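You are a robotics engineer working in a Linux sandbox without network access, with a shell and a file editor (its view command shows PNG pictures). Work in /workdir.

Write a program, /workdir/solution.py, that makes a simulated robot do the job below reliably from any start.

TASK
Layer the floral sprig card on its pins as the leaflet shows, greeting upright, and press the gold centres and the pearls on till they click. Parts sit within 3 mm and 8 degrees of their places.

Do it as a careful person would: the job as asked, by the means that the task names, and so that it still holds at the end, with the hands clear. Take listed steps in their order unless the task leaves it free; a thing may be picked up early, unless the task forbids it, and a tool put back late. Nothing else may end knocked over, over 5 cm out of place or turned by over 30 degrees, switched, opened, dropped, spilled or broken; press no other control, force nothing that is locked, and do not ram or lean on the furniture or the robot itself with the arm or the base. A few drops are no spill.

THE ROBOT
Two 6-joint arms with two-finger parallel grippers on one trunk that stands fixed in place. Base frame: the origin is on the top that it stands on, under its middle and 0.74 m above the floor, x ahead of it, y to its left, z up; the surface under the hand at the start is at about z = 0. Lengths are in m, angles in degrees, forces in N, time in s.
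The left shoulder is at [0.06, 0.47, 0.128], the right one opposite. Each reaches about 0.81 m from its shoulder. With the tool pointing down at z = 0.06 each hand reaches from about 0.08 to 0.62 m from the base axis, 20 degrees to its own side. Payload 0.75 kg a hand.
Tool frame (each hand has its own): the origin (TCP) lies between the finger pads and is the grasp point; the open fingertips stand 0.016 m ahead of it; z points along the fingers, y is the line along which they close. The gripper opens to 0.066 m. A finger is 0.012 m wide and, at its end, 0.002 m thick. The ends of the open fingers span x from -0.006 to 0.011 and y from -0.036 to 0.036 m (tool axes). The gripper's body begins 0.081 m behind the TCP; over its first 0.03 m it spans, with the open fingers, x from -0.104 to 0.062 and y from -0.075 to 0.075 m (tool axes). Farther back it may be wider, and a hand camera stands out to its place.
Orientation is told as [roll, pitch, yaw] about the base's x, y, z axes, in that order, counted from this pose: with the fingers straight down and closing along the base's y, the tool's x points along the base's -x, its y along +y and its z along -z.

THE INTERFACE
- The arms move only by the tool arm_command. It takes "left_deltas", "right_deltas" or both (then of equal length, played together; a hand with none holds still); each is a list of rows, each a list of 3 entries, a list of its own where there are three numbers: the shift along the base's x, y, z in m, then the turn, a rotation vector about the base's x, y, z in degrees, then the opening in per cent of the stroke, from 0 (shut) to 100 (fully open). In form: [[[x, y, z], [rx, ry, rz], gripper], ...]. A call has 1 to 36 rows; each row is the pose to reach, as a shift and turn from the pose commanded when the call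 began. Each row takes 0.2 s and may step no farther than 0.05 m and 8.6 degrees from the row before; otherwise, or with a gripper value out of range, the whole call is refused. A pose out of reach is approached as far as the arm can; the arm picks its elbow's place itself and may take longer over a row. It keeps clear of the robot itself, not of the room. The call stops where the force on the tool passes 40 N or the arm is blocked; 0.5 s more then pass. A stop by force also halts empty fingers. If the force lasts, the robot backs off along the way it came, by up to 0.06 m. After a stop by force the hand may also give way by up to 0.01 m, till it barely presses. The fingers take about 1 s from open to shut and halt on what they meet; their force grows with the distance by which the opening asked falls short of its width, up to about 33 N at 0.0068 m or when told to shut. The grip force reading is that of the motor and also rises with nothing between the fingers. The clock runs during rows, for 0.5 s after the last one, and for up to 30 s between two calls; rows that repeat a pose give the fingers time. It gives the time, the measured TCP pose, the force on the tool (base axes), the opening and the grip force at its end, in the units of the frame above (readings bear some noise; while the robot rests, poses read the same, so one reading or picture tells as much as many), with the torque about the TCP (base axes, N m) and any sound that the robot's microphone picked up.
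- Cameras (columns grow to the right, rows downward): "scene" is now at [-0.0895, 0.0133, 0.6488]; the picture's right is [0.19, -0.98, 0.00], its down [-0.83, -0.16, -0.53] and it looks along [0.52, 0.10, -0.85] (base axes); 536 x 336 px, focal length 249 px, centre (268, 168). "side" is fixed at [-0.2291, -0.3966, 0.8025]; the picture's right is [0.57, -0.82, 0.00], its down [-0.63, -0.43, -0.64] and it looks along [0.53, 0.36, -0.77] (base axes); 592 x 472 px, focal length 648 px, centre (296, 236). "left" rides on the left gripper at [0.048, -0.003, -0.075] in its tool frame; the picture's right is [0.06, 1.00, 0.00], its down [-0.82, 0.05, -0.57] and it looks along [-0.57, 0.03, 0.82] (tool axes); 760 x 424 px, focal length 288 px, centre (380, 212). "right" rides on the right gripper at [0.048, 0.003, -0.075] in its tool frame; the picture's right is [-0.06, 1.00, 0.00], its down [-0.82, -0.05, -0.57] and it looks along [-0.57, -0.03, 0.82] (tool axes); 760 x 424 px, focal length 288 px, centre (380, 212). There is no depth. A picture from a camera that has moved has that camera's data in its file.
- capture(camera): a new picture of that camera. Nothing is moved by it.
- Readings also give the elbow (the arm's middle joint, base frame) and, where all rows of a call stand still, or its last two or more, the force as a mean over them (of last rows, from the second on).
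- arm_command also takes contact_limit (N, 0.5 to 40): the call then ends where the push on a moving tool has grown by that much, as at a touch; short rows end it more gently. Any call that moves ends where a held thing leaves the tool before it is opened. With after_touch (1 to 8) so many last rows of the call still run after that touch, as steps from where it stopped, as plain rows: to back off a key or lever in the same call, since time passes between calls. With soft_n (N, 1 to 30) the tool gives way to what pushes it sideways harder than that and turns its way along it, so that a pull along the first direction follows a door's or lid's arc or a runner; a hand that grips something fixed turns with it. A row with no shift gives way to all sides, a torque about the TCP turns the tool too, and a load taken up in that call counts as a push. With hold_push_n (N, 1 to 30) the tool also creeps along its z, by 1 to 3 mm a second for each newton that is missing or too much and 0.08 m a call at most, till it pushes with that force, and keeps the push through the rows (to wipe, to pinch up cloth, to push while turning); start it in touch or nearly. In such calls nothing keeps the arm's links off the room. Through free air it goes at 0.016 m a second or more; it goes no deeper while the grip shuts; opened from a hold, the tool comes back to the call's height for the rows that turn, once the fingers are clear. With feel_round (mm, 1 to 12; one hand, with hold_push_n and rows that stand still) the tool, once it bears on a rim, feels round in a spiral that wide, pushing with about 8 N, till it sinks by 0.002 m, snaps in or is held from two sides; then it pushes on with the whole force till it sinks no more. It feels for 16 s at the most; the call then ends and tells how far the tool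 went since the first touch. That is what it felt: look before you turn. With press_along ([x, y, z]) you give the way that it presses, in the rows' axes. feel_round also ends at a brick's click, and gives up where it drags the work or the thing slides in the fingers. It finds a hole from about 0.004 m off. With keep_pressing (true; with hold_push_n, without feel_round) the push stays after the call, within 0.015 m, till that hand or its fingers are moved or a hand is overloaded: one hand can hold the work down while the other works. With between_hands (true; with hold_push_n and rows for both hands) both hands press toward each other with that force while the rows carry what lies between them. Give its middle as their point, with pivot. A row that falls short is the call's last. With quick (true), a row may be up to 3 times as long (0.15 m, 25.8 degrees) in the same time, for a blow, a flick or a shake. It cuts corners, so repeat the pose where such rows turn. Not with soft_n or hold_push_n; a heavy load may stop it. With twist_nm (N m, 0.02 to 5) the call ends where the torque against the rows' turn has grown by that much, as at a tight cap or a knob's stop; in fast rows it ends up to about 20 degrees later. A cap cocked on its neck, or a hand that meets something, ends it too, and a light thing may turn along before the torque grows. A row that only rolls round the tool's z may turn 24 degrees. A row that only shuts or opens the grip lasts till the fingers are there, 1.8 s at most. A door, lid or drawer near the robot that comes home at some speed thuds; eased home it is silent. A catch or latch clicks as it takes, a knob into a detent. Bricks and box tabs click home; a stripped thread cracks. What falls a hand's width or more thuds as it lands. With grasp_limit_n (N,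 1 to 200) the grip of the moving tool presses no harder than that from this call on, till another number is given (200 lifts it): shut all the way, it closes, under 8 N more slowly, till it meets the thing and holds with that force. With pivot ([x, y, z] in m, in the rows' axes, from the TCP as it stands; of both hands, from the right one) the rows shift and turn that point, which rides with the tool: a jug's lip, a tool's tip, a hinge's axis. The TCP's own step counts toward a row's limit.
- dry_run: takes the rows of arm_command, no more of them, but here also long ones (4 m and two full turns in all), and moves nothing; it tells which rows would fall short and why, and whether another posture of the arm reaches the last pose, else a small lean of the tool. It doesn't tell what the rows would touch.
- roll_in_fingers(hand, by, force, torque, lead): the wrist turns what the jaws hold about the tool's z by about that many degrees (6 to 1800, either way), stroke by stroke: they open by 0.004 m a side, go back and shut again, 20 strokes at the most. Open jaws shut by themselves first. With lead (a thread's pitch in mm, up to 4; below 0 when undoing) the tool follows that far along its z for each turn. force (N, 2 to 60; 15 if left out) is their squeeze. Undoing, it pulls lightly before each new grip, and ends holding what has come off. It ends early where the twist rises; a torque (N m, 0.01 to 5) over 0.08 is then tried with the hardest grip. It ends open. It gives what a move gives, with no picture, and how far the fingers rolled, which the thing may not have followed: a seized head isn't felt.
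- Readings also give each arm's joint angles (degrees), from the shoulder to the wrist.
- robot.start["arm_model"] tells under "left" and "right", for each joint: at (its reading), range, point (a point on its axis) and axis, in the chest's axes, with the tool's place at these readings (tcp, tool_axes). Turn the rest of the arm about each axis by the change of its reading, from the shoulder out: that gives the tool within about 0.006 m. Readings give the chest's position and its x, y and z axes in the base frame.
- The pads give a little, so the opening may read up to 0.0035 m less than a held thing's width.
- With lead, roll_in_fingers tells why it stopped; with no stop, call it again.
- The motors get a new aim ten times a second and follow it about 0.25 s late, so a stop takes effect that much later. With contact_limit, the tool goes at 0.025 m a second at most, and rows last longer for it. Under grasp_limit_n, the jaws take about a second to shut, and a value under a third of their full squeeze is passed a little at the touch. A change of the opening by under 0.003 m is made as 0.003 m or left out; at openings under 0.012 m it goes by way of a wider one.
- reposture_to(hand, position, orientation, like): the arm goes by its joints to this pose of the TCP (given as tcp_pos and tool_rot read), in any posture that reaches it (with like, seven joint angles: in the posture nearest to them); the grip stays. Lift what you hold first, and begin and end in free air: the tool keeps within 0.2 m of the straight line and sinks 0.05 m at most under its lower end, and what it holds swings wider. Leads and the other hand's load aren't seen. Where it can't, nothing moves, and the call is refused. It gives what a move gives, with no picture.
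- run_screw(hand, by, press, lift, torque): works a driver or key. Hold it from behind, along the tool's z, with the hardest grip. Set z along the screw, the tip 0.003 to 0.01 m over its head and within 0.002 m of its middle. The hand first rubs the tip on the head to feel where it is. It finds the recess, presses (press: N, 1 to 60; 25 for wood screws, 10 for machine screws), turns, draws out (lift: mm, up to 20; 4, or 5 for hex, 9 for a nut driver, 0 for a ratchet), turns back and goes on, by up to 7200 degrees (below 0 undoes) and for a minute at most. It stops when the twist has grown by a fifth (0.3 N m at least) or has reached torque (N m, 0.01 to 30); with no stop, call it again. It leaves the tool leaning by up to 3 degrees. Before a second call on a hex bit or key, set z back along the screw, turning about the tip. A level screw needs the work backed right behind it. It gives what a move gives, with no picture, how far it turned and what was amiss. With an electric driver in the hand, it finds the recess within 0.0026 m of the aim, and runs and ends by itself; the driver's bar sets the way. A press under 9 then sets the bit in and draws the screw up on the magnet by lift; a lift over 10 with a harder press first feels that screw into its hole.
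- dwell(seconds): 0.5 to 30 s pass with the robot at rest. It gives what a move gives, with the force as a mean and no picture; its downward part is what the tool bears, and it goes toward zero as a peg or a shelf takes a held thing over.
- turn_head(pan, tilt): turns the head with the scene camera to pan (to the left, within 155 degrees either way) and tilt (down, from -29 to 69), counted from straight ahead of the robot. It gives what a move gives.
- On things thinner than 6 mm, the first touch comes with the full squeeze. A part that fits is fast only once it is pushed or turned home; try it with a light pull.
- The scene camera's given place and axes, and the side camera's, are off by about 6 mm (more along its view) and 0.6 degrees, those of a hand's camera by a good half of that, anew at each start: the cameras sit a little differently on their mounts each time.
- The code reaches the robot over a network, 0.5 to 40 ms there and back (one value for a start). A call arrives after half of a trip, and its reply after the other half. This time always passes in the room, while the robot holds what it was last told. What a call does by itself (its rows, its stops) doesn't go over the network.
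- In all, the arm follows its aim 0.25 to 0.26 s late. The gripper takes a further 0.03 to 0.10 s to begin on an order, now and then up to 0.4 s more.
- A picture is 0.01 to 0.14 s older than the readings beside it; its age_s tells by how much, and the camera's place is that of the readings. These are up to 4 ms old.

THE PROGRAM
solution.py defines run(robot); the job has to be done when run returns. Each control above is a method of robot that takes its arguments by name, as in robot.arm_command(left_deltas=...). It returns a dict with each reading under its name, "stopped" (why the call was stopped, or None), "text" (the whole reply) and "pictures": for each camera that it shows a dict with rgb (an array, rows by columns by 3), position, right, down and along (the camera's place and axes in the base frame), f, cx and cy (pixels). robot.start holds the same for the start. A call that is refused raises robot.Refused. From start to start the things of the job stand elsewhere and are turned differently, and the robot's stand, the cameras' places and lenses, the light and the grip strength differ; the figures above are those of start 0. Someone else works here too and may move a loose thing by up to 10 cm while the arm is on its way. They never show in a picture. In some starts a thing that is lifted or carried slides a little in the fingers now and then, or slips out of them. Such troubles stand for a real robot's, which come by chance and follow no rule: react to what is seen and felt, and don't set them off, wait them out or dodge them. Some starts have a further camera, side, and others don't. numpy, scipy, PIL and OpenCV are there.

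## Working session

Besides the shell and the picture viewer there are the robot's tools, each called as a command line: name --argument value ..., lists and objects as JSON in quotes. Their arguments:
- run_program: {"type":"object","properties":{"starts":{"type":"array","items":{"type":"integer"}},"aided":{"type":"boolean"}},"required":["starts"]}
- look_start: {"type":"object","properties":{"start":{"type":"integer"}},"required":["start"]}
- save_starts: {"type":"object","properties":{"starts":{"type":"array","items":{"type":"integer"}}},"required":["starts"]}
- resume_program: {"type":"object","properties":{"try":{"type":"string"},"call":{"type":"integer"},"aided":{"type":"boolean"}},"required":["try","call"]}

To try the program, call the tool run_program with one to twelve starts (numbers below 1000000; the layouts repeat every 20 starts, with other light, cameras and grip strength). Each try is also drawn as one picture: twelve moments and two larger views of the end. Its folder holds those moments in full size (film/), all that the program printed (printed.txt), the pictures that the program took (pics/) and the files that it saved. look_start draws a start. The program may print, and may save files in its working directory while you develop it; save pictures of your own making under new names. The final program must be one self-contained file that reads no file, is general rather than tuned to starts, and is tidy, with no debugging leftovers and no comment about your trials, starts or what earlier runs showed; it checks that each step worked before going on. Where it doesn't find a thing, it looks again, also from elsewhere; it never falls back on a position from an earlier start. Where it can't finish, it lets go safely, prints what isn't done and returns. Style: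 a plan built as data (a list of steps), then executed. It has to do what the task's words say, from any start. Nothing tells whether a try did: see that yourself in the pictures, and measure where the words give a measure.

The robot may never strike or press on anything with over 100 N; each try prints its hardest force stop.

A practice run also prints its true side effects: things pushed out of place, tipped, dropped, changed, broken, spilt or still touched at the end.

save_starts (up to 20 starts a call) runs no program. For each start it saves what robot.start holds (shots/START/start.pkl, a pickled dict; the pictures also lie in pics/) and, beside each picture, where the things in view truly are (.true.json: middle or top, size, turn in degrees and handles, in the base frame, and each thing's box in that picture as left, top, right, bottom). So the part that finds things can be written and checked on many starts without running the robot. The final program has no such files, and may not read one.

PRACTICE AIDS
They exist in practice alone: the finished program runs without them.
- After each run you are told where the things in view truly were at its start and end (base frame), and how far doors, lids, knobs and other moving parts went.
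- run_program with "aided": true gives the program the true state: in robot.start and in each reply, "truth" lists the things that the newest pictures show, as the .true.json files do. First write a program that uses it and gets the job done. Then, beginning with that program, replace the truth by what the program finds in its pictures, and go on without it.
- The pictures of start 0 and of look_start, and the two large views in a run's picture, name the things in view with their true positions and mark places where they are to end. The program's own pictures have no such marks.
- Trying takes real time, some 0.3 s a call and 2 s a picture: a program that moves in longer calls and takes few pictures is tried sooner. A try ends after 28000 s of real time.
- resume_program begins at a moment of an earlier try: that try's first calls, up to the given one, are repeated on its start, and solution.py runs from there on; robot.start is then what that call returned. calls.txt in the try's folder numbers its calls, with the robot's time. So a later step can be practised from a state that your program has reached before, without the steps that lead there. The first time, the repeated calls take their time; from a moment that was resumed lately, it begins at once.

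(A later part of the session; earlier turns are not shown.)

```bash
cd /workdir; cat src/a_head.py src/b_shapes.py src/c_vision.py
```

```text
"""Layers the floral sprig card on its pins and presses the centres and pearls on.

Lengths are in mm and angles in radians. Poses are 4 x 4 matrices in the card's
frame: x to the card's right, y to its top, z up from the table. A hand's pose is
that of the point between its fingertips, with the tool's axes.
"""
from collections import defaultdict
from contextlib import suppress
from copy import copy
from dataclasses import dataclass, replace
from itertools import product

import cv2
import numpy as np
from scipy.spatial.transform import Rotation

DEG = np.pi / 180


class Trouble(Exception):
    """A step did not work out."""


# ---------------------------------------------------------------- geometry

def pose(p=(0, 0, 0), rot=np.eye(3)):
    out = np.eye(4)
    out[:3, :3], out[:3, 3] = rot, p
    return out


def turn(x=0.0, y=0.0, z=0.0):
    return Rotation.from_rotvec([x, y, z]).as_matrix()


def inverse(t):
    return pose(-t[:3, :3].T @ t[:3, 3], t[:3, :3].T)


def apply(t, points):
    return np.asarray(points, float) @ t[:3, :3].T + t[:3, 3]


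def nudged(t, twist):
    """The pose shifted by twist[:3] and turned about its origin by twist[3:]."""
    return pose(t[:3, 3] + twist[:3], turn(*twist[3:]) @ t[:3, :3])


def difference(a, b):
    """The twist that takes pose b to pose a."""
    return np.r_[a[:3, 3] - b[:3, 3], Rotation.from_matrix(a[:3, :3] @ b[:3, :3].T).as_rotvec()]


def raised(t, height):
    return pose(t[:3, 3] + [0, 0, height], t[:3, :3])


def heading(t):
    return np.arctan2(t[1, 0] - t[0, 1], t[0, 0] + t[1, 1])


def tilt(t):
    return np.arccos(np.clip(t[2, 2], -1, 1))


def wrapped(angle, period=2 * np.pi):
    return (angle + period / 2) % period - period / 2


def unit(v):
    return v / (np.linalg.norm(v, axis=-1, keepdims=True) + 1e-12)


def ramp(x, start, end):
    return np.clip((x - start) / (end - start), 0, 1)


def spread(xy, z, lean, yaw):
    """Covariance of a pose from its standard deviations in mm and degrees."""
    return np.diag(np.square([xy, xy, z, lean * DEG, lean * DEG, yaw * DEG]))


def circle(radius, angles):
    return radius * np.c_[np.cos(angles), np.sin(angles)]


def at_height(points, z):
    return np.c_[points, np.broadcast_to(z, len(points))]


def along_edges(corners, spacing, closed=True):
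    """Points along a polygon's edges, and the edges' directions there."""
    ends = np.roll(corners, -1, axis=0)
    points, ways = [], []
    for a, b in list(zip(corners, ends))[:None if closed else -1]:
        count = max(1, round(np.linalg.norm(b - a) / spacing))
        points.append(a + (np.arange(count)[:, None] + 0.5) / count * (b - a))
        ways.append(np.tile(unit(b - a), (count, 1)))
    return np.vstack(points), np.vstack(ways)


# ---------------------------------------------------------------- the kit's shapes

MAT_TOP = 9.0
CARD_TOP = 14.0
HOLE = 2.47     # radius
PINS = {'pink': (-43, 5, 35.5), 'orange': (2, 21, 35.5), 'yellow': (46, 8, 35.5),
        'left': (-41, -42, 27.5), 'right': (41, -42, 27.5)}


class Flat:
    """A cut-out, given by its upper rim (anticlockwise), the height of its edge, and its holes."""

    def __init__(self, rim, edge, symmetry, holes=((0, 0),), thickness=3.7, spacing=1.5, printed=0):
        self.printed = printed      # radius within which print hides its own colour
        self.edge, self.period, self.top = edge, 2 * np.pi / symmetry, rim[:, 2].max()
        self.holes, self.thickness = at_height(np.reshape(holes, (-1, 2)), 0), thickness
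        self.points, self.ways = along_edges(rim, spacing)
        self.bore = np.zeros((2, 0, 3))

    def gripped(self, axis, scale):
        """The shape squeezed along an axis, with its holes open to view."""
        shape, squeeze = copy(self), np.eye(3) + (scale - 1) * np.outer(axis, axis)
        shape.points, shape.ways = self.points @ squeeze, unit(self.ways @ squeeze)
        ring = at_height(circle(HOLE, -np.arange(24) * np.pi / 12), 0)
        shape.bore = np.array([(self.holes[:, None] + ring @ squeeze).reshape(-1, 3),
                               np.tile(unit(np.cross(ring, [0, 0, 1]) @ squeeze), (len(self.holes), 1))])
        return shape

    def span(self, middle, yaw):
        """The middle and the width of what the fingers close on, set about that middle with that yaw."""
        across = (self.points - middle) @ turn(z=yaw)
        low, high = np.percentile(across[abs(across[:, 0]) < 6.5, 1], (0, 100))
        return middle + turn(z=yaw)[:, 1] * (low + high) / 2, high - low

    def cover(self, eye):
        facing = np.sum((eye - self.points) * np.cross(self.ways, [0, 0, 1]), axis=1) > 0
        return self.points - facing[:, None] * [0, 0, self.edge]

    def outline(self, eye):
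        """Points of the outline as seen from the eye, and its direction there."""
        points, ways = self.bore
        slant = np.sum((eye - points) * np.cross(ways, [0, 0, 1]), axis=1) / eye[2]
        sight = self.thickness * np.linalg.norm((eye - points)[:, :2], axis=1) / eye[2]
        clear = 2 * HOLE * abs(slant) * self.thickness > sight ** 2
        points = points + (slant < 0)[:, None] * [0, 0, self.thickness]
        return np.vstack([self.cover(eye), points[clear]]), np.vstack([self.ways, ways[clear]])


class Round:
    """A convex turned body, given by (radius, height) pairs."""
    period, printed, holes = 0.1, 0, np.zeros((1, 3))

    def __init__(self, profile):
        angles = np.arange(48) * np.pi / 24
        self.points = np.vstack([at_height(circle(r, angles), z) for r, z in profile])
        self.top = self.points[:, 2].max()

    def gripped(self, axis, scale):
        return self

    def span(self, middle, yaw):
        return middle, 2 * self.points[:, 0].max()

    def cover(self, eye):
        sight = unit(-eye)
        across = unit(np.cross(sight, [0.01, 1, 0]))
        rays = self.points - eye
        flat = rays @ np.c_[across, np.cross(across, sight)] / (rays @ sight)[:, None]
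        return self.points[cv2.convexHull(np.float32(flat * 1e3), returnPoints=False)[:, 0]]

    def outline(self, eye):
        return along_edges(self.cover(eye), 0.8)


def rectangle(half_x, half_y, z, edge, spacing=3.5):
    corners = np.array([[-1, -1], [1, -1], [1, 1], [-1, 1]]) * [half_x, half_y]
    return Flat(at_height(corners, z), edge, 2, [p[:2] for p in PINS.values()], edge, spacing)


def stem_shape(half_width=2.68, ring=7.14):
    """The stem, about its middle hole."""
    spine = np.array([(-72.8, -23.9), (-59.8, -8), *(PINS[c][:2] for c in ('pink', 'orange', 'yellow')), (71.8, 15.8)])
    spine -= PINS['orange'][:2]
    rim = []
    for line in (spine, spine[::-1]):
        ways = np.unwrap(np.arctan2(*np.diff(line, axis=0).T[::-1]))
        for joint, before, after in zip(line[1:-1], ways, ways[1:]):
            if abs(joint[0]) < 50:
                neck = np.arcsin(half_width / ring)
                rim.append(joint + circle(ring, np.linspace(before - np.pi + neck, after - neck, 13)))
            else:
                rim.append(joint + circle(half_width, [(before + after - np.pi) / 2]))
        rim.append(line[-1] + circle(half_width, ways[-1] + np.linspace(-np.pi / 2, np.pi / 2, 5)))
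    return Flat(at_height(np.vstack(rim), 3.1), 3.0, 1, spine[2:5], 3.1)


def leaf_shape():
    quarter = np.array([(32.9, 0), (30.4, 2.95), (27.3, 5.53), (24.3, 7.45), (21.3, 8.84), (18.2, 9.55), (15.2, 9.45),
                        (12.1, 8.58), (9.1, 7.22), (7.1, 5.4), (4.96, 5), (3.5, 6.1), (1.8, 6.8), (0, 7.05)])
    half = np.vstack([quarter, quarter[-2:0:-1] * [-1, 1]])
    return Flat(at_height(np.vstack([half, -half]), 2.5), 2.5, 2, thickness=2.5)


def blossom_shape(radius, height, cup):
    angles = np.array([-33, -29, -24, -18, -12, -6, 0, 6, 12, 18, 24, 29, 33]) * DEG
    radii = radius * np.interp(abs(angles) / DEG, [0, 6, 12, 18, 24, 29, 33], [1, .985, .97, .923, .873, .795, .713])
    petal = at_height(circle(radii[:, None], angles), height - cup * (radius - radii * np.cos(angles)))
    return Flat(np.vstack([petal @ turn(z=k * 72 * DEG).T for k in range(5)]), 0, 5)


def banner_shape(length=55.85, width=9.03, notch=4.7):
    half = np.array([(length, -width), (length - notch, 0), (length, width)])
    return Flat(at_height(np.vstack([half, -half]), 5.0), 5.0, 2, [(-41, 0), (41, 0)], 5.0, printed=29)


def cap_shape(radius, height, dome):
    arc = np.linspace(0, np.pi / 2, 8)
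    return Round([(radius, 0), *np.c_[radius * np.cos(arc), height - dome * (1 - np.sin(arc))]])


class Fingers:
    """The edges of both fingers that the hand's own camera sees."""
    SIDE = np.array([(10.1, 15.9, -28), (4.85, 2.14, 0), (4.85, 0, 0), (-4.85, 0, 0), (-16.1, 3.2, -30)])
    top = 0

    def __init__(self, opening):
        self.sides = [(self.SIDE + [0, opening / 2, 0]) * [1, sign, 1] for sign in (1, -1)]

    def outline(self, eye):
        lines = [along_edges(side[k:k + 2][::sign], 1.0, closed=False)
                 for side, sign in zip(self.sides, (1, -1)) for k in (0, 2, 3)]
        return np.vstack([p[1:-1] for p, _ in lines]), np.vstack([w[1:-1] for _, w in lines])

    def cover(self, eye):
        return self.sides[0]


@dataclass(eq=False)
class Thing:
    name: str
    colour: str
    shape: object
    rest: float                 # height of its underside where it is laid out
    pose: np.ndarray = None     # None while its place is unknown
    doubt: np.ndarray = None    # covariance of the pose
    placed: bool = False


def kit():
    things = [
        Thing('card', 'pink', rectangle(85.35, 60.4, 0.3, 0), CARD_TOP),
        Thing('mat', 'grey', rectangle(339.4, 139.5, MAT_TOP, MAT_TOP, 6), 0),
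        Thing('panel', 'white', rectangle(82.29, 57.26, 2, 2), 23),
        Thing('banner', 'navy', banner_shape(), 23),
        Thing('large pink', 'pink', blossom_shape(23.3, 9.8, 0.25), 21),
        Thing('large orange', 'orange', blossom_shape(20.2, 9.8, 0.33), 21),
        Thing('large yellow', 'yellow', blossom_shape(17.74, 9.7, 0.40), 21),
        Thing('small pink', 'pink', blossom_shape(16.77, 8.9, 0.37), 21),
        Thing('small orange', 'orange', blossom_shape(14.55, 8.8, 0.54), 21),
        Thing('small yellow', 'yellow', blossom_shape(12.75, 8.8, 0.68), 21),
        *(Thing(f'leaves {k}', 'green', leaf_shape(), 21) for k in (1, 2, 3)),
        Thing('stem', 'green', stem_shape(), 21),
        *(Thing(f'centre {k}', 'gold', cap_shape(6.5, 14, 4.5), MAT_TOP) for k in (1, 2, 3)),
        *(Thing(f'pearl {k}', 'white', cap_shape(6, 12, 4.2), MAT_TOP) for k in (1, 2)),
    ]
    return {thing.name: thing for thing in things}


# ---------------------------------------------------------------- pictures

# Lowest and highest hue in degrees, and full strength, of the log colours.
HUES = {'pink': (-8, 40, 0.7), 'orange': (-60, -35, 0.95), 'yellow': (-95, -66, 1.15), 'gold': (-95, -52, 1.15),
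        'green': (-155, -108, 0.6)}


def log_colour(rgb):
    """Log red over green, log blue over green and log brightness."""
    logs = np.log(np.float32(rgb) + 6)
    return np.stack([logs[..., 0] - logs[..., 1], logs[..., 2] - logs[..., 1], logs.mean(-1)], -1)


def grey_of(rgb):
    """The colour that the grey things have in this picture."""
    colours = log_colour(cv2.GaussianBlur(rgb, (0, 0), 1))[::2, ::2].reshape(-1, 3)
    colours = colours[colours[:, 2] > 4.4]
    grey = np.array([0, 0.06, 0])
    for radius in (0.15, 0.07, 0.04, 0.04):
        grey = np.median(colours[np.hypot(*(colours - grey).T[:2]) < radius], axis=0)
    return np.float32(grey)


def hue_match(colour, seen, slack=0):
    low, high = HUES[colour][:2]
    hue = np.arctan2(seen[..., 1], seen[..., 0]) / DEG
    return ramp(hue + slack, low - 5, low + 5) * ramp(hue - slack, high + 5, high - 5)


def rim_match(colour, inside, outside):
    """How much two colours look like the two sides of the rim of a thing of that colour (0 to 1)."""
    strength, lighter = np.hypot(inside[..., 0], inside[..., 1]), inside[..., 2] - outside[..., 2]
    beside = np.hypot(outside[..., 0], outside[..., 1])
    if colour == 'any':
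        return ramp(np.linalg.norm(inside - outside, axis=-1), 0.08, 0.25)
    if colour == 'dark':
        return ramp(lighter, -0.25, -0.55)
    if colour == 'navy':
        return ramp(lighter, -0.12, -0.3) * ramp(inside[..., 1] - inside[..., 0], 0, 0.08)
    if colour == 'white':
        return ramp(strength, 0.28, 0.18) * np.maximum(ramp(lighter, 0.06, 0.18), ramp(beside, 0.1, 0.3))
    if colour == 'grey':
        return ramp(strength, 0.2, 0.1) * ramp(outside[..., 0] - outside[..., 1], 0.12, 0.25)
    kept = np.sum(inside[..., :2] * outside[..., :2], axis=-1) / (strength ** 2 + 1e-6)
    ends = np.maximum(ramp(kept, 0.8, 0.55), 0.55 * ramp(np.linalg.norm(inside - outside, axis=-1), 0.05, 0.16))
    return hue_match(colour, inside, 8) * ramp(strength, 0.12, 0.25) * ends


def sample(image, px):
    return cv2.remap(image, np.float32(px[..., 0]), np.float32(px[..., 1]), cv2.INTER_LINEAR)


def fill(mask, px, value=1):
    cv2.fillPoly(mask, [np.int32(np.clip(px, -3e4, 3e4) * 16)], value, shift=4)


class View:
    """One picture, with the pose of its camera as far as it is known."""

    def __init__(self, picture, grey, camera):
        self.rgb = np.float32(picture['rgb'])
        self.colours = log_colour(cv2.GaussianBlur(self.rgb, (0, 0), 0.7)) - grey
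        self.camera, self.matches = camera, defaultdict(Match)
        self.focal, self.centre = picture['f'], np.array([picture['cx'], picture['cy']]) - 0.5
        self.free = np.pad(np.ones(np.subtract(self.rgb.shape[:2], 2), np.float32), 1)

    def balance(self, points):
        """Makes the colour that most of these points have the grey one. Returns the change."""
        px = self.project(points)[None]
        seen = sample(self.colours, px)[sample(self.free, px) > 0.5]
        change = np.median(seen, axis=0) if len(seen) > 40 else np.zeros(3, np.float32)
        self.colours -= change
        return change

    def project(self, points):
        local = apply(inverse(self.camera), points)
        return self.centre + self.focal * local[:, :2] / np.maximum(local[:, 2:], 5)

    def on_level(self, px, z):
        """Where the rays through these pixels meet the height z."""
        rays = at_height((np.atleast_2d(px) - self.centre) / self.focal, 1) @ self.camera[:3, :3].T
        return self.camera[:3, 3] + rays * (z - self.camera[2, 3]) / np.minimum(rays[:, 2:], -0.02)

    def eye(self, where):
        return apply(inverse(where), self.camera[:3, 3])

    def cover(self, shape, where):
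        return self.project(apply(where, shape.cover(self.eye(where))))

    def share(self, thing):
        """How much of the thing's outline is in plain view."""
        return sample(self.free, self.cover(thing.shape, thing.pose)[None]).mean()

    def distance(self, thing):
        return np.linalg.norm((thing.pose - self.camera)[:3, 3])

    def hide_fingers(self, hand, opening):
        rows, columns = self.free.shape
        for side in Fingers(max(opening - 0.6, 0)).sides:
            knee, *tip, back = self.project(apply(hand, side))
            outward = np.sign(knee[0] - tip[0][0])
            knee = knee + 0.6 * (knee - tip[0])
            border = knee + [outward * columns, -40]
            far = back + 8 * (back - tip[-1])
            fill(self.free, np.array([border, knee, *tip, far, [border[0], 9 * rows]]), 0)

    def find_edges(self, px, normals, colour, reach, free):
        """For each pixel, how far along its normal the colour ends, and whether it does."""
        steps = np.arange(-reach - 3, reach + 4)
        lines = px[:, None] + steps[None, :, None] * normals[:, None]
        seen, clear = sample(self.colours, lines), sample(free, lines)

        def shifted(values, k):
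            return values[:, 3 + k:len(steps) - 3 + k]

        score = np.minimum(np.minimum(shifted(clear, -3), shifted(clear, 3)), shifted(clear, 0))
        for k in (2, 3):
            score = np.minimum(score, rim_match(colour, shifted(seen, -k), shifted(seen, k)))
        slope = np.linalg.norm(shifted(seen, 1) - shifted(seen, -1), axis=-1)
        score = score * (0.3 + 0.7 * slope / (np.max(slope * (score > 0.3), axis=1, keepdims=True) + 1e-6))
        best = np.argmax(score * (1 - 0.5 * abs(steps[3:-3]) / (reach + 1)), axis=1)
        found = score[np.arange(len(best)), best] > 0.25
        offsets = steps[3:-3][best].astype(float)
        for _ in range(2):
            profile = sample(self.rgb, px[:, None] + (offsets[:, None] + np.linspace(-3, 3, 13))[..., None] * normals[:, None])
            outside = profile[:, -2:].mean(1)
            jump = profile[:, :2].mean(1) - outside
            key = jump - 0.6 * jump.mean(1, keepdims=True) * (colour in HUES)
            share = np.einsum('nkc,nc->nk', profile - outside[:, None], key) / (np.sum(jump * key, 1)[:, None] + 1e-6)
            offsets += np.clip(0.5 * np.clip(share[:, 1:-1], -0.3, 1.3).sum(1) - 2.75, -1.5, 1.5)
        return offsets, found & (np.linalg.norm(jump, axis=1) > 15)

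    def trace(self, thing, reach, free):
        """Points of the thing's outline that show, each with the pixel and normal of the edge found there."""
        points, ways = thing.shape.outline(self.eye(thing.pose))
        px = self.project(apply(thing.pose, points))
        depth = apply(inverse(self.camera) @ thing.pose, points)[:, 2]
        shown = (sample(free, px[None])[0] > 0.5) & (depth > 20)
        points, ways, px = points[shown], ways[shown], px[shown]
        if not shown.any():
            return points, px, px, 0
        normals = unit(self.project(apply(thing.pose, points + 0.1 * ways)) - px) @ [[0, 1], [-1, 0]]
        offsets, found = self.find_edges(px, normals, thing.colour, reach, free)
        return points[found], (px + offsets[:, None] * normals)[found], normals[found], shown.sum()

    def misfit(self, where, points, px, normals):
        """Pixels from the outline to its edges, and their change with a shift of each point."""
        world = apply(where, points)
        local = apply(inverse(self.camera), world)
        slopes = np.c_[normals, -np.sum(normals * local[:, :2], 1) / local[:, 2]] * self.focal / local[:, 2:]
        return np.sum((px - self.project(world)) * normals, 1), slopes @ self.camera[:3, :3].T, world


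@dataclass
class Match:
    """How well a thing's outline lies on the edges of a picture."""
    shown: int = 0
    hits: int = 0

    def good(self, share=0.5, least=12):
        return self.hits >= max(least, share * self.shown)


def align(view, things, camera_doubt, pivot, reaches):
    """Fits the camera and the things to the picture, each as far as its doubt allows.

    The camera's doubt is that of a twist about the pivot. Returns the twist
    that was made, the doubt that is left of it, and each thing's match.
    """
    mount = inverse(pose(pivot)) @ view.camera
    priors = [pose(pivot)] + [thing.pose for thing in things]
    weights = [np.linalg.inv(d + 1e-12 * np.eye(6)) for d in [camera_doubt] + [thing.doubt for thing in things]]
    twists = np.zeros((len(priors), 6))
    matches = {thing: Match() for thing in things}
    for reach in reaches:
        free, traces = view.free.copy(), {}
        for thing in sorted(things, key=lambda t: -t.pose[2, 3] - t.shape.top):
            traces[thing] = view.trace(thing, reach, free)
            fill(free, view.cover(thing.shape, thing.pose), 0)
        scale = max(0.45, (reach - 1.5) / 3.5)
        for _ in range(3):
            normal, pull = np.zeros((twists.size, twists.size)), np.zeros(twists.size)
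            for k, weight in enumerate(weights):
                normal[6 * k:6 * k + 6, 6 * k:6 * k + 6] = weight
                pull[6 * k:6 * k + 6] = -weight @ twists[k]
            for k, thing in enumerate(things, 1):
                errors, slopes, world = view.misfit(thing.pose, *traces[thing][:3])
                matches[thing] = Match(traces[thing][3], int(np.sum(abs(errors) < 1.0)))
                rows = np.c_[-slopes, -np.cross(world - pivot - twists[0, :3], slopes),
                             slopes, np.cross(world - thing.pose[:3, 3], slopes)]
                trust = 0.4 / (scale ** 2 + errors ** 2)
                index = np.r_[:6, 6 * k:6 * k + 6]
                normal[np.ix_(index, index)] += rows.T @ (rows * trust[:, None])
                pull[index] += rows.T @ (trust * errors)
            doubts = np.linalg.inv(normal)
            twists += (doubts @ pull).reshape(-1, 6)
            view.camera = nudged(priors[0], twists[0]) @ mount
            for k, thing in enumerate(things, 1):
                thing.pose = nudged(priors[k], twists[k])
    for k, thing in enumerate(things, 1):
        thing.doubt = doubts[6 * k:6 * k + 6, 6 * k:6 * k + 6]
    return twists[0], doubts[:6, :6], matches


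def evidence(colour, seen, free):
    """How much each point of a top view has that colour."""
    strength = np.hypot(seen[..., 0], seen[..., 1])
    if colour in HUES:
        return hue_match(colour, seen) * ramp(strength, 0.04, HUES[colour][2])
    plain = (strength < 0.08) & (free > 0)
    level = np.median(seen[plain, 2]) if plain.any() else 0
    plain = np.float32(plain & (abs(seen[..., 2] - level) < 0.2))
    level += cv2.GaussianBlur(plain * (seen[..., 2] - level), (0, 0), 15) / (cv2.GaussianBlur(plain, (0, 0), 15) + 0.01)
    if colour == 'white':
        return ramp(seen[..., 2] - level, 0.02, 0.25) * ramp(strength, 0.28, 0.15)
    return ramp(seen[..., 2] - level, -0.15, -0.5) * ramp(seen[..., 1] - seen[..., 0], -0.05, 0.08)


def spot(view, thing, middle, radius, height, others=(), yaw=0, play=np.pi):
    """Seeks the thing lying level within the radius of that middle. Returns a score (0 to 1) and its pose."""
    size = np.linalg.norm(thing.shape.points[:, :2], axis=1).max()
    cell = max(0.5, size / 40, np.max(radius) / 220)
    level, pad = height + 0.7 * thing.shape.top, int((size + 12) / cell)
    half = np.int32(np.broadcast_to(radius, 2) / cell)
    grid = np.stack(np.meshgrid(*(np.arange(-h - pad, h + pad + 1) for h in half)), -1) * cell + middle[:2]
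    px = view.project(at_height(grid.reshape(-1, 2), level)).reshape(grid.shape)
    taken = np.zeros_like(view.free)
    for other in others:
        fill(taken, view.cover(other.shape, other.pose))
    free, vacant = sample(view.free, px), 1 - sample(cv2.dilate(taken, np.ones((3, 3))), px)
    shows = np.float32(evidence(thing.colour, sample(view.colours, px), free * vacant) * free * vacant)
    unprinted = np.hypot(*np.mgrid[-pad:pad + 1, -pad:pad + 1]) * cell >= thing.shape.printed
    band = cv2.getStructuringElement(cv2.MORPH_ELLIPSE, (2 * int(max(4 / cell, 2)) + 1,) * 2)
    play, best = min(play, thing.shape.period / 2), (0, None)
    for turned in np.arange(-play, play, min(3 / size, 0.12)):
        where = pose([*middle[:2], height], turn(z=yaw + turned))
        inside = np.zeros((2 * pad + 1,) * 2, np.float32)
        fill(inside, (view.on_level(view.cover(thing.shape, where), level) - where[:3, 3])[:, :2] / cell + pad)
        own, around = inside * unprinted, cv2.dilate(inside, band) - inside
        scores = cv2.matchTemplate(shows, own / own.sum() - 0.8 * around / around.sum(), cv2.TM_CCORR)
        _, score, _, place = cv2.minMaxLoc(scores)
        if score > best[0]:
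            best = (score, nudged(where, np.r_[(place - half) * cell, 0, 0, 0, 0]))
    return best
```

```bash
cd /workdir; cat src/d_arm.py
```

```text
# ---------------------------------------------------------------- the arms

STROKE = 66.1
CRUISE = 62                     # the height at which the fingertips clear everything
JOINTS = [0, 1, 3, 4, 5, 6]
TIP = pose((3.3, 0, 16))        # the fingertips in the tool's frame
UPRIGHT = np.diag([-1, 1, -1])  # the tool's axes when its angles read zero


def down(p, yaw):
    """The hand pointing down at p, with its camera toward yaw."""
    return pose(p, turn(z=yaw) @ np.diag([1, -1, -1]))


def camera_pose(picture):
    axes = np.transpose([picture['right'], picture['down'], picture['along']])
    return pose(1e3 * np.array(picture['position']), Rotation.from_matrix(axes).as_matrix())


class Chain:
    """An arm's kinematics, as its motors read them."""

    def __init__(self, start, side, from_base):
        model = start['arm_model'][side]
        chest = from_base @ pose(1e3 * np.array(start['chest position']), np.transpose(start['chest axes']))
        self.zero, self.range = (np.array(model[key])[JOINTS] * DEG for key in ('at', 'range'))
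        self.points = apply(chest, 1e3 * np.array(model['point'])[JOINTS])
        self.axes = unit(np.array(model['axis'])[JOINTS]) @ chest[:3, :3].T
        self.sense = np.sign(self.axes[0, 2])       # the arms are mirror images
        tool = Rotation.from_matrix(np.transpose(model['tool_axes'])).as_matrix()
        self.tip = chest @ pose(1e3 * np.array(model['tcp']), tool) @ TIP

    def at(self, q):
        """The hand's pose and its Jacobian."""
        moved, points, axes = np.eye(4), [], []
        for point, axis, rot in zip(self.points, self.axes, Rotation.from_rotvec(self.axes * (q - self.zero)[:, None]).as_matrix()):
            points.append(apply(moved, point))
            axes.append(moved[:3, :3] @ axis)
            moved = moved @ pose(point - rot @ point, rot)
        hand = moved @ self.tip
        return hand, np.c_[np.cross(axes, hand[:3, 3] - points), axes].T


def solve(kinematics, goal, q):
    """Joint angles near q that give the goal, or None."""
    scale = np.array([1, 1, 1, 200, 200, 200])
    for _ in range(40):
        hand, jacobian = kinematics(q)
        error, jacobian = difference(goal, hand) * scale, jacobian * scale[:, None]
        if abs(error).max() < 0.005:
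            return q
        step = np.linalg.solve(jacobian.T @ jacobian + 0.1 * np.eye(6), jacobian.T @ error)
        q = q + step / max(1, abs(step).max() / 0.3)
    return None


class Errors:
    """How far the hand truly lies from its reading: a Gaussian process over the joint angles."""
    FIXED = np.square(np.r_[[2 * DEG] * 6, [2 * DEG] * 6, [1.5] * 3, [0.5 * DEG] * 3, 10, 10, 2, 0.2 * DEG, 0.2 * DEG, DEG])

    def __init__(self):
        self.angles, self.rows, self.values = np.zeros((0, 6)), np.zeros((0, 6, 24)), np.zeros(0)
        self.gram, self.inverse, self.weights = np.zeros((0, 0)), np.zeros((0, 0)), np.zeros((0, 24))

    @staticmethod
    def basis(hand, jacobian):
        """The effect of joint offsets, of sag, and of offsets of the tool and of the card."""
        weight_arm = jacobian[2] - np.cross(jacobian[3:].T, 120 * hand[:3, 2])[:, 2]
        card = np.eye(6)
        card[:3, 3:] = np.cross(np.eye(3), hand[:3, 3]).T
        return np.c_[jacobian, jacobian * weight_arm / [400, 400, 300, 80, 80, 80], np.kron(np.eye(2), hand[:3, :3]), card]

    def kernel(self, q, angles, ages):
        apart = np.linalg.norm((angles - q) * [1, 1, 1, 1, 1, 0.5], axis=1)
        local = (0.5 * DEG) ** 2 * np.exp(-0.5 * (apart / 0.7) ** 2) + (0.08 * DEG) ** 2 * np.exp(-apart / 0.4)
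        local += (0.03 * DEG) ** 2 * np.exp(-ages / 2)
        return self.FIXED + local[:, None] * (np.arange(24) < 6)

    def links(self, q, age):
        return self.kernel(q, self.angles, np.arange(len(self.angles))[::-1] + age)

    def mean(self, q, basis):
        return basis @ np.sum(self.links(q, 0) * self.weights, axis=0)

    def doubt(self, q, basis):
        shared = (self.rows * self.links(q, 1)[:, None]).reshape(-1, 24) @ basis.T
        return basis * self.kernel(q, q[None], np.zeros(1)) @ basis.T - shared.T @ self.inverse @ shared

    def learn(self, q, basis, error, twist, before, after):
        """Takes in a fit that moved the estimate by twist, to error, and narrowed its doubt from before to after."""
        gains, axes = np.linalg.eigh(np.linalg.inv(after) - np.linalg.inv(before))
        roots = np.sqrt(np.maximum(gains, 1e-4))
        rows = roots[:, None] * axes.T @ basis
        value = roots * (axes.T @ error) + axes.T @ np.linalg.solve(before, twist) / roots
        shared = (self.rows * self.links(q, 1)[:, None]).reshape(-1, 24) @ rows.T
        own = rows * self.kernel(q, q[None], np.zeros(1)) @ rows.T + np.eye(6)
        self.gram = np.block([[self.gram, shared], [shared.T, own]])
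        self.angles, self.values = np.vstack([self.angles, q]), np.r_[self.values, value]
        self.rows = np.concatenate([self.rows, rows[None]])
        self.inverse = np.linalg.inv(self.gram)
        self.weights = np.einsum('nij,ni->nj', self.rows, np.linalg.solve(self.gram, self.values).reshape(-1, 6))


class Arm:
    """Moves a hand to true poses, through the friction in its joints."""
    # How far the command leads a joint that turns backward, and one that turns forward, at 500 mm of reach.
    LEADS = np.array([[-0.14, -1.9, -0.8, -0.2, -0.2, -0.15], [0.18, -0.35, -0.1, 0.35, 0.4, 0.2]]) * DEG
    SHAKE = np.array([0.8, -0.8, 0.5, -0.4, 0]) * DEG       # leaves a wrist joint in the middle of its play
    STIFFNESS = np.array([43, 265, 227, 10, 37, 10])        # N m for each radian
    WRIST = np.isin(np.arange(6), (3, 4))
    FINE = ([3, 4, 5], [1, 3, 4, 5], [1, 2, 3, 4, 5], [0, 1, 2, 3, 4, 5])

    def __init__(self, robot, side, from_base):
        self.robot, self.side, self.from_base = robot, side, from_base
        self.chain, self.errors = Chain(robot.start, side, from_base), Errors()
        self.leads = self.LEADS.copy()
        self.read(robot.start)
        self.order, self.asked = self.q, STROKE         # commanded angles and opening
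        self.mount = self.grey = None                   # the camera in the hand's frame; its colour cast
        self.held = self.grip = self.grip_doubt = None  # the thing in the fingers; its pose in the hand's frame
        self.squash = 1.0                               # the share of its width that the fingers leave it

    def read(self, reply):
        rot = Rotation.from_euler('xyz', reply[f'{self.side}_tool_rot'], degrees=True).as_matrix() @ UPRIGHT
        tip = self.from_base @ pose(1e3 * np.array(reply[f'{self.side}_tcp_pos']), rot) @ TIP
        angles = np.array(reply[f'{self.side}_joint angles'])[JOINTS] * DEG
        solved = solve(self.chain.at, tip, angles)
        self.q = angles if solved is None else solved
        self.opening, self.pinch = 1e3 * reply[f'{self.side}_width'], reply[f'{self.side}_finger_force']
        self.force = self.from_base[:3, :3] @ reply[f'{self.side}_contact_force']

    def truly(self, q):
        """The hand's true pose at these readings, and its Jacobian."""
        hand, jacobian = self.chain.at(q)
        return nudged(hand, self.errors.mean(q, Errors.basis(hand, jacobian))), jacobian

    @property
    def hand(self):
        return self.truly(self.q)[0]

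    def carried(self):
        """The held thing as it now is in the fingers."""
        hand = self.hand
        to_card = np.kron(np.eye(2), hand[:3, :3])
        shape = self.held.shape.gripped(unit(self.grip[1, :3] * [1, 1, 0]), self.squash)
        return replace(self.held, shape=shape, pose=hand @ self.grip, doubt=to_card @ self.grip_doubt @ to_card.T)

    def note_grip(self, thing):
        """Takes the held thing to be where this copy of it is."""
        hand = self.hand
        to_card = np.kron(np.eye(2), hand[:3, :3])
        self.grip, self.grip_doubt = inverse(hand) @ thing.pose, to_card.T @ thing.doubt @ to_card

    def doubt(self):
        return self.errors.doubt(self.q, Errors.basis(*self.chain.at(self.q)))

    def learn(self, hand, twist, before, after):
        read, jacobian = self.chain.at(self.q)
        self.errors.learn(self.q, Errors.basis(read, jacobian), difference(hand, read), twist, before, after)

    def posture(self, goal):
        """Joint angles for the goal that keep well within the arm's range, or None."""
        out = (goal[:3, 3] - 216 * goal[:3, 2] - self.chain.points[0])[:2]
        waist = np.arctan2(-out[0], out[1])
        roll = wrapped(waist - np.arctan2(goal[0, 0], -goal[1, 0]))
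        q = solve(self.truly, goal, np.array([self.chain.sense * waist, 20 * DEG, 80 * DEG, 0, 80 * DEG, self.chain.sense * roll]))
        if q is None:
            return None
        q[5] = wrapped(q[5])
        low, high = self.chain.range.T + np.array([[8, 8, 22, 8, 8, 12], [-8, -6, -15, -8, -6, -12]]) * DEG
        return q if np.all((low < q) & (q < high)) else None

    def tool(self, q):
        """The TCP's pose in the base frame, as it is read at these angles."""
        return inverse(self.from_base) @ self.chain.at(q)[0] @ inverse(TIP)

    def load(self, q):
        """By how much the arm's weight scales the leads."""
        reach = np.linalg.norm((apply(self.chain.at(q)[0], (0, 0, -150)) - self.chain.points[0])[:2]) / 500
        return np.array([[1, reach, (1 + reach) / 2, 1, 1, 1], np.ones(6)])

    def eased(self):
        """Commanded angles at which friction surely holds each joint where it is."""
        low, high = self.leads * self.load(self.q)
        return self.q + np.clip(self.order - self.q, 0.7 * low + 0.3 * high, 0.3 * low + 0.7 * high)

    def note_leads(self, ways):
        """Learns from the lead that is left after each joint was sent the given way."""
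        load = self.load(self.q)
        misses = np.clip((self.order - self.q) / load - self.leads, -0.5 * DEG, 0.5 * DEG)
        self.leads += 0.4 * misses * np.array([ways < 0, ways > 0]) * ~self.WRIST
        self.leads[0] = np.minimum(self.leads[0], self.leads[1] - 0.15 * DEG)

    def anchor(self):
        """Sets the commanded pose outright, as rows only shift it."""
        order = self.eased()
        tool = self.tool(order)
        try:
            self.read(self.robot.reposture_to(
                hand=self.side, position=(tool[:3, 3] / 1e3).tolist(), like=np.insert(order / DEG, 2, 0).tolist(),
                orientation=Rotation.from_matrix(tool[:3, :3] @ UPRIGHT).as_euler('xyz', degrees=True).tolist()))
            self.order = order
        except self.robot.Refused:
            pass

    def send(self, orders, openings=None, **options):
        """Plays rows of commanded joint angles, with one opening or with one for each row. Returns the reply."""
        openings = np.broadcast_to(self.asked if openings is None else np.clip(openings, 0, STROKE), len(orders))
        start = self.tool(self.order)
        deltas = [difference(self.tool(q), start) for q in orders]
        rows = [[(d[:3] / 1e3).tolist(), (d[3:] / DEG).tolist(), 100 * float(w) / STROKE] for d, w in zip(deltas, openings)]
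        reply = self.robot.arm_command(**{f'{self.side}_deltas': rows}, **options)
        self.read(reply)
        self.order, self.asked = self.q if reply['stopped'] else orders[-1], openings[-1]
        if reply['stopped']:
            raise Trouble(f"the {self.side} arm was stopped: {reply['stopped']}")
        return reply

    def follow(self, poses, openings=None):
        """Goes through poses that lie close together, one in each row."""
        q, lead, orders = self.q, self.order - self.q, []
        for goal in poses:
            before, q = q, solve(self.truly, goal, q)
            if q is None or np.any((q < self.chain.range[:, 0]) | (q > self.chain.range[:, 1])):
                raise Trouble(f'the {self.side} arm cannot reach {goal[:3, 3].round()}')
            low, high = self.leads * self.load(q)
            lead = np.clip(lead + 10 * (q - before), low, high)
            orders.append(q + lead)
        openings = np.broadcast_to(self.asked if openings is None else openings, len(orders))
        orders, openings = orders + orders[-1:], np.r_[openings, openings[-1]]
        for k in range(0, len(orders), 36):
            self.send(orders[k:k + 36], openings[k:k + 36])
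        self.note_leads(1.0 * (lead >= high) - (lead <= low))

    def travel(self, *goals, opening=None, speed=36):
        """Goes through the goals along straight lines, to within a few millimetres."""
        poses = [self.hand]
        for goal in goals:
            start = poses[-1]
            first, last = self.posture(start), self.posture(goal)
            yaw = wrapped(np.arctan2(goal[1, 0], goal[0, 0]) - np.arctan2(start[1, 0], start[0, 0]))
            swing = 0
            if first is not None and last is not None and max(abs(first[3]), abs(last[3])) < 1:
                by_joints = self.chain.sense * (last - first) @ [1, 0, 0, 0, 0, -1]
                yaw, swing = by_joints + wrapped(yaw - by_joints), abs(last - first).max()
            way = difference(goal, pose(start[:3, 3], turn(z=yaw) @ start[:3, :3]))
            turning = max(abs(yaw) + np.linalg.norm(way[3:]), swing)
            count = int(1.25 * max(np.linalg.norm(way[:3]) / speed, turning / (6.5 * DEG))) + 2
            pace = np.minimum(np.minimum(np.arange(count) + 1.5, np.arange(count)[::-1] + 0.5), max(1, count / 6))
            for share in np.cumsum(pace) / pace.sum():
                rot = turn(z=(share - 1) * yaw) @ turn(*share * way[3:]) @ turn(z=yaw) @ start[:3, :3]
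                poses.append(pose(start[:3, 3] + share * way[:3], rot))
        self.follow(poses[1:], opening)

    def carry(self, goal, opening=None):
        """Goes to the goal over the top of everything."""
        ways = [raised(end, CRUISE - end[2, 3]) for end in (self.hand, goal) if end[2, 3] < CRUISE - 8]
        self.travel(*ways, goal, opening=opening)

    def settle(self, goal, tolerance, point=(0, 0, 0), tries=8, stride=np.inf, shake=True):
        """Brings a point of the hand to where the goal puts it, moving as few joints as will do.

        The tolerance holds for the place across and in height (mm), and for lean and yaw (degrees).
        No step changes the height by more than the stride. Returns whether the tolerance was met.
        """
        scale = np.repeat(tolerance, [2, 1, 2, 1]) * [1, 1, 1, DEG, DEG, DEG]
        for attempt in range(tries + 1):
            hand, jacobian = self.truly(self.q)
            jacobian[:3] += np.cross(jacobian[3:].T, hand[:3, :3] @ point).T
            error, jacobian = difference(goal @ pose(point), hand @ pose(point)) / scale, jacobian / scale[:, None]
            met = max(np.hypot(*error[:2]), np.hypot(*error[3:5]), abs(error[2]), abs(error[5])) < 1
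            if met or attempt == tries:
                return met
            error[2] = np.clip(error[2], -stride / scale[2], stride / scale[2])
            for joints in self.FINE:
                step, firm = np.zeros(6), np.array([3, 3, 1, 1, 1, 1])
                step[joints] = np.linalg.lstsq(jacobian[:, joints] * firm[:, None], error * firm, rcond=None)[0]
                left = error - jacobian @ step
                if max(np.hypot(*left[3:5]), abs(left).max()) < 0.85:
                    break
            step *= np.linalg.norm(jacobian * step, axis=0) > 0.4
            self.shift(step / max(1, abs(step).max() / (3 * DEG)), shake)

    def shift(self, step, shake=False):
        """Turns joints by small angles; those with none are eased so that friction holds them."""
        low, high = self.leads * self.load(self.q)
        shaken = self.WRIST & (step != 0) & shake
        lead = np.where(shaken, (low + high) / 2, np.where(step > 0, high, low))
        first, last = (np.where(step != 0, self.q + lead + share * step, self.eased()) for share in (0.5, 1))
        orders = np.array([first] + [last] * (4 if shaken.any() else 1))
        self.send(orders + np.outer(self.SHAKE[:len(orders)], shaken))
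        self.note_leads(np.sign(step))
        self.leads += 0.4 * shaken * np.clip(self.order - self.q - lead, -DEG, DEG)

    def rise(self, point):
        """The hand's twist that comes of raising a point of it by 1 mm with the shoulder alone."""
        hand, jacobian = self.truly(self.q)
        gain = (jacobian[:3, 1] + np.cross(jacobian[3:, 1], hand[:3, :3] @ point))[2]
        return jacobian[:, 1] / gain, 1 / gain

    def swung(self, goal, height, point):
        """The pose at that height above the goal from which the shoulder alone brings the hand to it."""
        return nudged(goal, self.rise(point)[0] * height)

    def swing(self, height, point):
        """Changes the height by the shoulder alone, which keeps the hand on a sure arc."""
        self.shift(np.eye(6)[1] * height * self.rise(point)[1])

    def push(self, start, force):
        """Presses straight down with about that force from the angles at the start. Returns the reply."""
        torque = -force * self.truly(start)[1][2] / 1e3
        low, high = self.leads * self.load(start)
        order = start + np.interp(torque, (-1, 1), (0, 1)) * (high - low) + low + torque / self.STIFFNESS
        return self.send(np.linspace(self.order, order, 5)[[1, 2, 3, 4, 4]])

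    def fingers(self, opening):
        self.send([self.eased()] * 3, opening)

    def squeeze(self, force, opening=0):
        """Shuts the fingers to that opening, but with no more than that force."""
        for _ in range(5):
            before = self.opening
            with suppress(Trouble):     # a part that gives way is reported as having left the fingers
                self.send([self.eased()] * 4, opening, grasp_limit_n=force)
                if before - self.opening < 0.3 or (self.pinch > 0.7 * force and not opening):
                    break
```

```bash
cd /workdir; cat src/e_bench.py
```

```text
# ---------------------------------------------------------------- keeping track of things

REACHES = (40, 28, 20, 14, 10, 7, 5, 3, 3)
FROM_BASE = pose(rot=turn(z=90 * DEG))
BARE_MAT = np.array([(x, y, MAT_TOP) for x in range(-330, 331, 6) for y in range(-82, 183, 6)
                     if abs(y) > 75 or x > 100 or -135 < x < -100])


def reaches_for(pixels):
    return [reach for reach in REACHES if reach <= max(pixels, 5)]


class Bench:
    """The arms, the cameras, and what they have shown of the kit."""

    def __init__(self, robot):
        self.robot, self.things = robot, kit()
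        self.card, self.mat = self.things['card'], self.things['mat']
        self.rough = set()      # things that only the head has seen
        self.posts = np.zeros((0, 3))
        self.arms = {side: Arm(robot, side, FROM_BASE) for side in ('left', 'right')}
        for arm in self.arms.values():
            self.park(arm)
        self.from_base = self.find_card()
        for side, old in list(self.arms.items()):
            arm = self.arms[side] = Arm(robot, side, self.from_base)
            arm.q, arm.order = old.q, old.order

    def picture(self, camera):
        return self.robot.capture(camera=camera)['pictures'][camera]

    @staticmethod
    def park(arm):
        """Takes the hand up and aside, out of the head's view and the other hand's way."""
        hand, shoulder = arm.hand, arm.chain.points[0]
        aside = down((0.85 * shoulder[0] + 0.15 * arm.from_base[0, 3], shoulder[1] + 290, 170), -90 * DEG)
        if np.linalg.norm((aside - hand)[:3, 3]) > 30:
            arm.travel(*[raised(hand, 45)] * int(hand[2, 3] < 70 and arm.posture(raised(hand, 45)) is not None), aside)
        arm.anchor()

    def make_way(self, arm):
        for other in self.arms.values():
            if other is not arm and abs(other.hand[0, 3]) < 300:
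                self.park(other)

    def find_card(self):
        """The transform from the robot's base to the card."""
        for pan, tilt_down in ((0, 60), (20, 55), (-20, 55), (0, 45)):
            self.robot.turn_head(pan=pan, tilt=tilt_down)
            picture = self.picture('scene')
            view = View(picture, grey_of(picture['rgb']), FROM_BASE @ camera_pose(picture))
            score, where = spot(view, self.card, np.array([0, 300]), (350, 250), CARD_TOP)
            if score > 0.5:
                self.card.pose, self.card.doubt = pose((0, 0, CARD_TOP)), spread(0, 0, 0, 0)
                self.mat.pose, self.mat.doubt = pose((0, 50, 0)), spread(10, 0, 0, 2)
                return inverse(raised(where, -CARD_TOP)) @ FROM_BASE
        raise Trouble('the card was not found')

    def survey(self, wanted):
        """Seeks the wanted things in a picture from the head."""
        for arm in self.arms.values():
            self.park(arm)
        picture = self.picture('scene')
        view = View(picture, grey_of(picture['rgb']), self.from_base @ camera_pose(picture))
        mat = replace(self.mat)
        align(view, [self.card, mat], spread(15, 5, 0.6, 3), np.zeros(3), reaches_for(14))
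        if self.mat.doubt[0, 0] > 9:
            self.mat.pose, self.mat.doubt = mat.pose, spread(2, 0, 0, 0.4)
        on_mat = np.zeros_like(view.free)
        fill(on_mat, view.cover(mat.shape, mat.pose))
        fill(on_mat, view.cover(rectangle(100, 75, 0, 0), self.card.pose), 0)
        view.free *= on_mat
        for thing in wanted:
            thing.pose = None
        for thing in wanted:
            score, where = spot(view, thing, mat.pose[:3, 3], (330, 135), thing.rest, self.known()[2:])
            if score > 0.1:
                thing.pose, thing.doubt = where, spread(4, 0, 0, 5)
                self.rough.add(thing)

    def search(self, thing, near):
        """Goes over the mat with the hands' cameras, beginning near that place, till the thing is found."""
        thing.pose = None
        stations = product((-150, 150), (135, 40, -55))
        for x, y in sorted(stations, key=lambda station: np.hypot(*(near[:2] - station))):
            arm = self.arms['left' if x < 0 else 'right']
            self.make_way(arm)
            arm.carry(down((x, y, 125), -90 * DEG), STROKE)
            view = self.look(arm)
            others = self.known()[2:]
            score, thing.pose = spot(view, thing, np.array([x, y + 10]), (190, 70), thing.rest, others)
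            if score > 0.2 and self.examine(view, thing, 8):
                return self.rough.add(thing)
            thing.pose = None
        raise Trouble('it was not found')

    def known(self):
        held = [arm.held for arm in self.arms.values()]
        return [thing for thing in self.things.values() if thing.pose is not None and thing not in held]

    def find_fingers(self, arm):
        """Learns how the camera sits on the hand from the outline of the open fingers."""
        picture = self.picture(arm.side)
        arm.grey = grey_of(picture['rgb'])
        view = View(picture, arm.grey, inverse(arm.chain.at(arm.q)[0]) @ arm.from_base @ camera_pose(picture))
        fingers = Thing('fingers', 'dark', Fingers(arm.opening), 0, np.eye(4), spread(0, 0, 0, 0))
        matches = align(view, [fingers], spread(4, 4, 0.35, 0.35), view.camera[:3, 3], REACHES)[2]
        arm.mount = view.camera
        return matches[fingers].good(0.75)

    def look(self, arm, beside=None, touched=False):
        """Takes a picture from the hand, and refines by it where the hand and the things in view are.

        That includes what the hand holds, or what the arm beside it holds; this may have touched something.
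        """
        view = View(self.picture(arm.side), arm.grey, arm.hand @ arm.mount)
        view.hide_fingers(arm.hand, arm.opening)
        arm.grey = arm.grey + view.balance(BARE_MAT)
        if arm.held:
            creep = spread(0.7, 0.8, 3, 1.5) if touched else spread(0.15, 0.1, 0.7, 0.7)
            self.see_grip(arm, view, creep, spread(2.5, 2.5, 8, 8))
        free = view.free.copy()
        if beside:
            fill(view.free, view.cover(beside.held.shape, beside.hand @ beside.grip), 0)
        self.see_marks(arm, view)
        if beside:
            view.free = free
            self.see_grip(beside, view, spread(1, 1, 1, 0.7), spread(8, 8, 3, 4))
        for thing in self.known():
            if thing in self.rough and view.share(thing) > 0.9 and view.distance(thing) < 220:
                self.examine(view, thing, 12)
        return view

    def see_marks(self, arm, view):
        """Learns the hand's true pose from the things that are well known and show where they should."""
        hand, doubt = arm.hand, arm.doubt()
        unsure = np.sqrt(np.diag(doubt)) * view.focal
        reaches = reaches_for(4 * (unsure[:3].max() / (hand[2, 3] + 80) + unsure[3:].max()))
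        marks = [thing for thing in self.known() if thing not in self.rough and view.share(thing) > 0]
        while marks:
            trials = [replace(t, doubt=t.doubt + spread(0.06, 0, 0, 0.1) * (t not in (self.card, self.mat))) for t in marks]
            twist, left, matches = align(view, trials, doubt, hand[:3, 3], reaches)
            view.matches.update(zip(marks, matches.values()))
            amiss = [t for t in marks if view.matches[t].shown > 20 and not view.matches[t].good(0.3, 0)]
            if not amiss:
                for thing, trial in zip(marks, trials):
                    thing.pose, thing.doubt = trial.pose, trial.doubt
                return arm.learn(nudged(hand, twist), twist, doubt, left)
            view.camera = hand @ arm.mount
            marks = [thing for thing in marks if thing not in amiss]

    def examine(self, view, thing, radius):
        """Seeks the thing near its last place in a picture from a hand. Returns whether it is there."""
        others = [other for other in self.known()[2:] if other is not thing and other not in self.rough]
        score, where = spot(view, thing, thing.pose[:3, 3], radius, thing.rest, others, heading(thing.pose), radius / 16)
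        if score < 0.15:
            return False
        trial = replace(thing, pose=where, doubt=spread(1.5, 0, 0, 5 * (thing.shape.period > 1)))
        view.matches[thing] = align(view, [trial], spread(0, 0, 0, 0), np.zeros(3), reaches_for(7))[2][trial]
        if not view.matches[thing].good():
            return False
        thing.pose, thing.doubt = trial.pose, trial.doubt + spread(0.3, 0, 0, 0.3)
        self.rough.discard(thing)
        return True

    @staticmethod
    def see_grip(arm, view, creep, slip):
        """Refines the pose of the held thing, which has crept a little in the fingers or has slipped."""
        best = None
        for doubt, reach in ((creep, 5), (slip, 20)):
            trial = arm.carried()
            trial.doubt += doubt
            match = align(view, [trial], spread(0, 0, 0, 0), np.zeros(3), reaches_for(reach))[2][trial]
            if best is None or match.hits > 1.15 * view.matches[arm.held].hits + 3:
                best, view.matches[arm.held] = trial, match
        arm.note_grip(best)
        fill(view.free, view.cover(best.shape, best.pose), 0)
```

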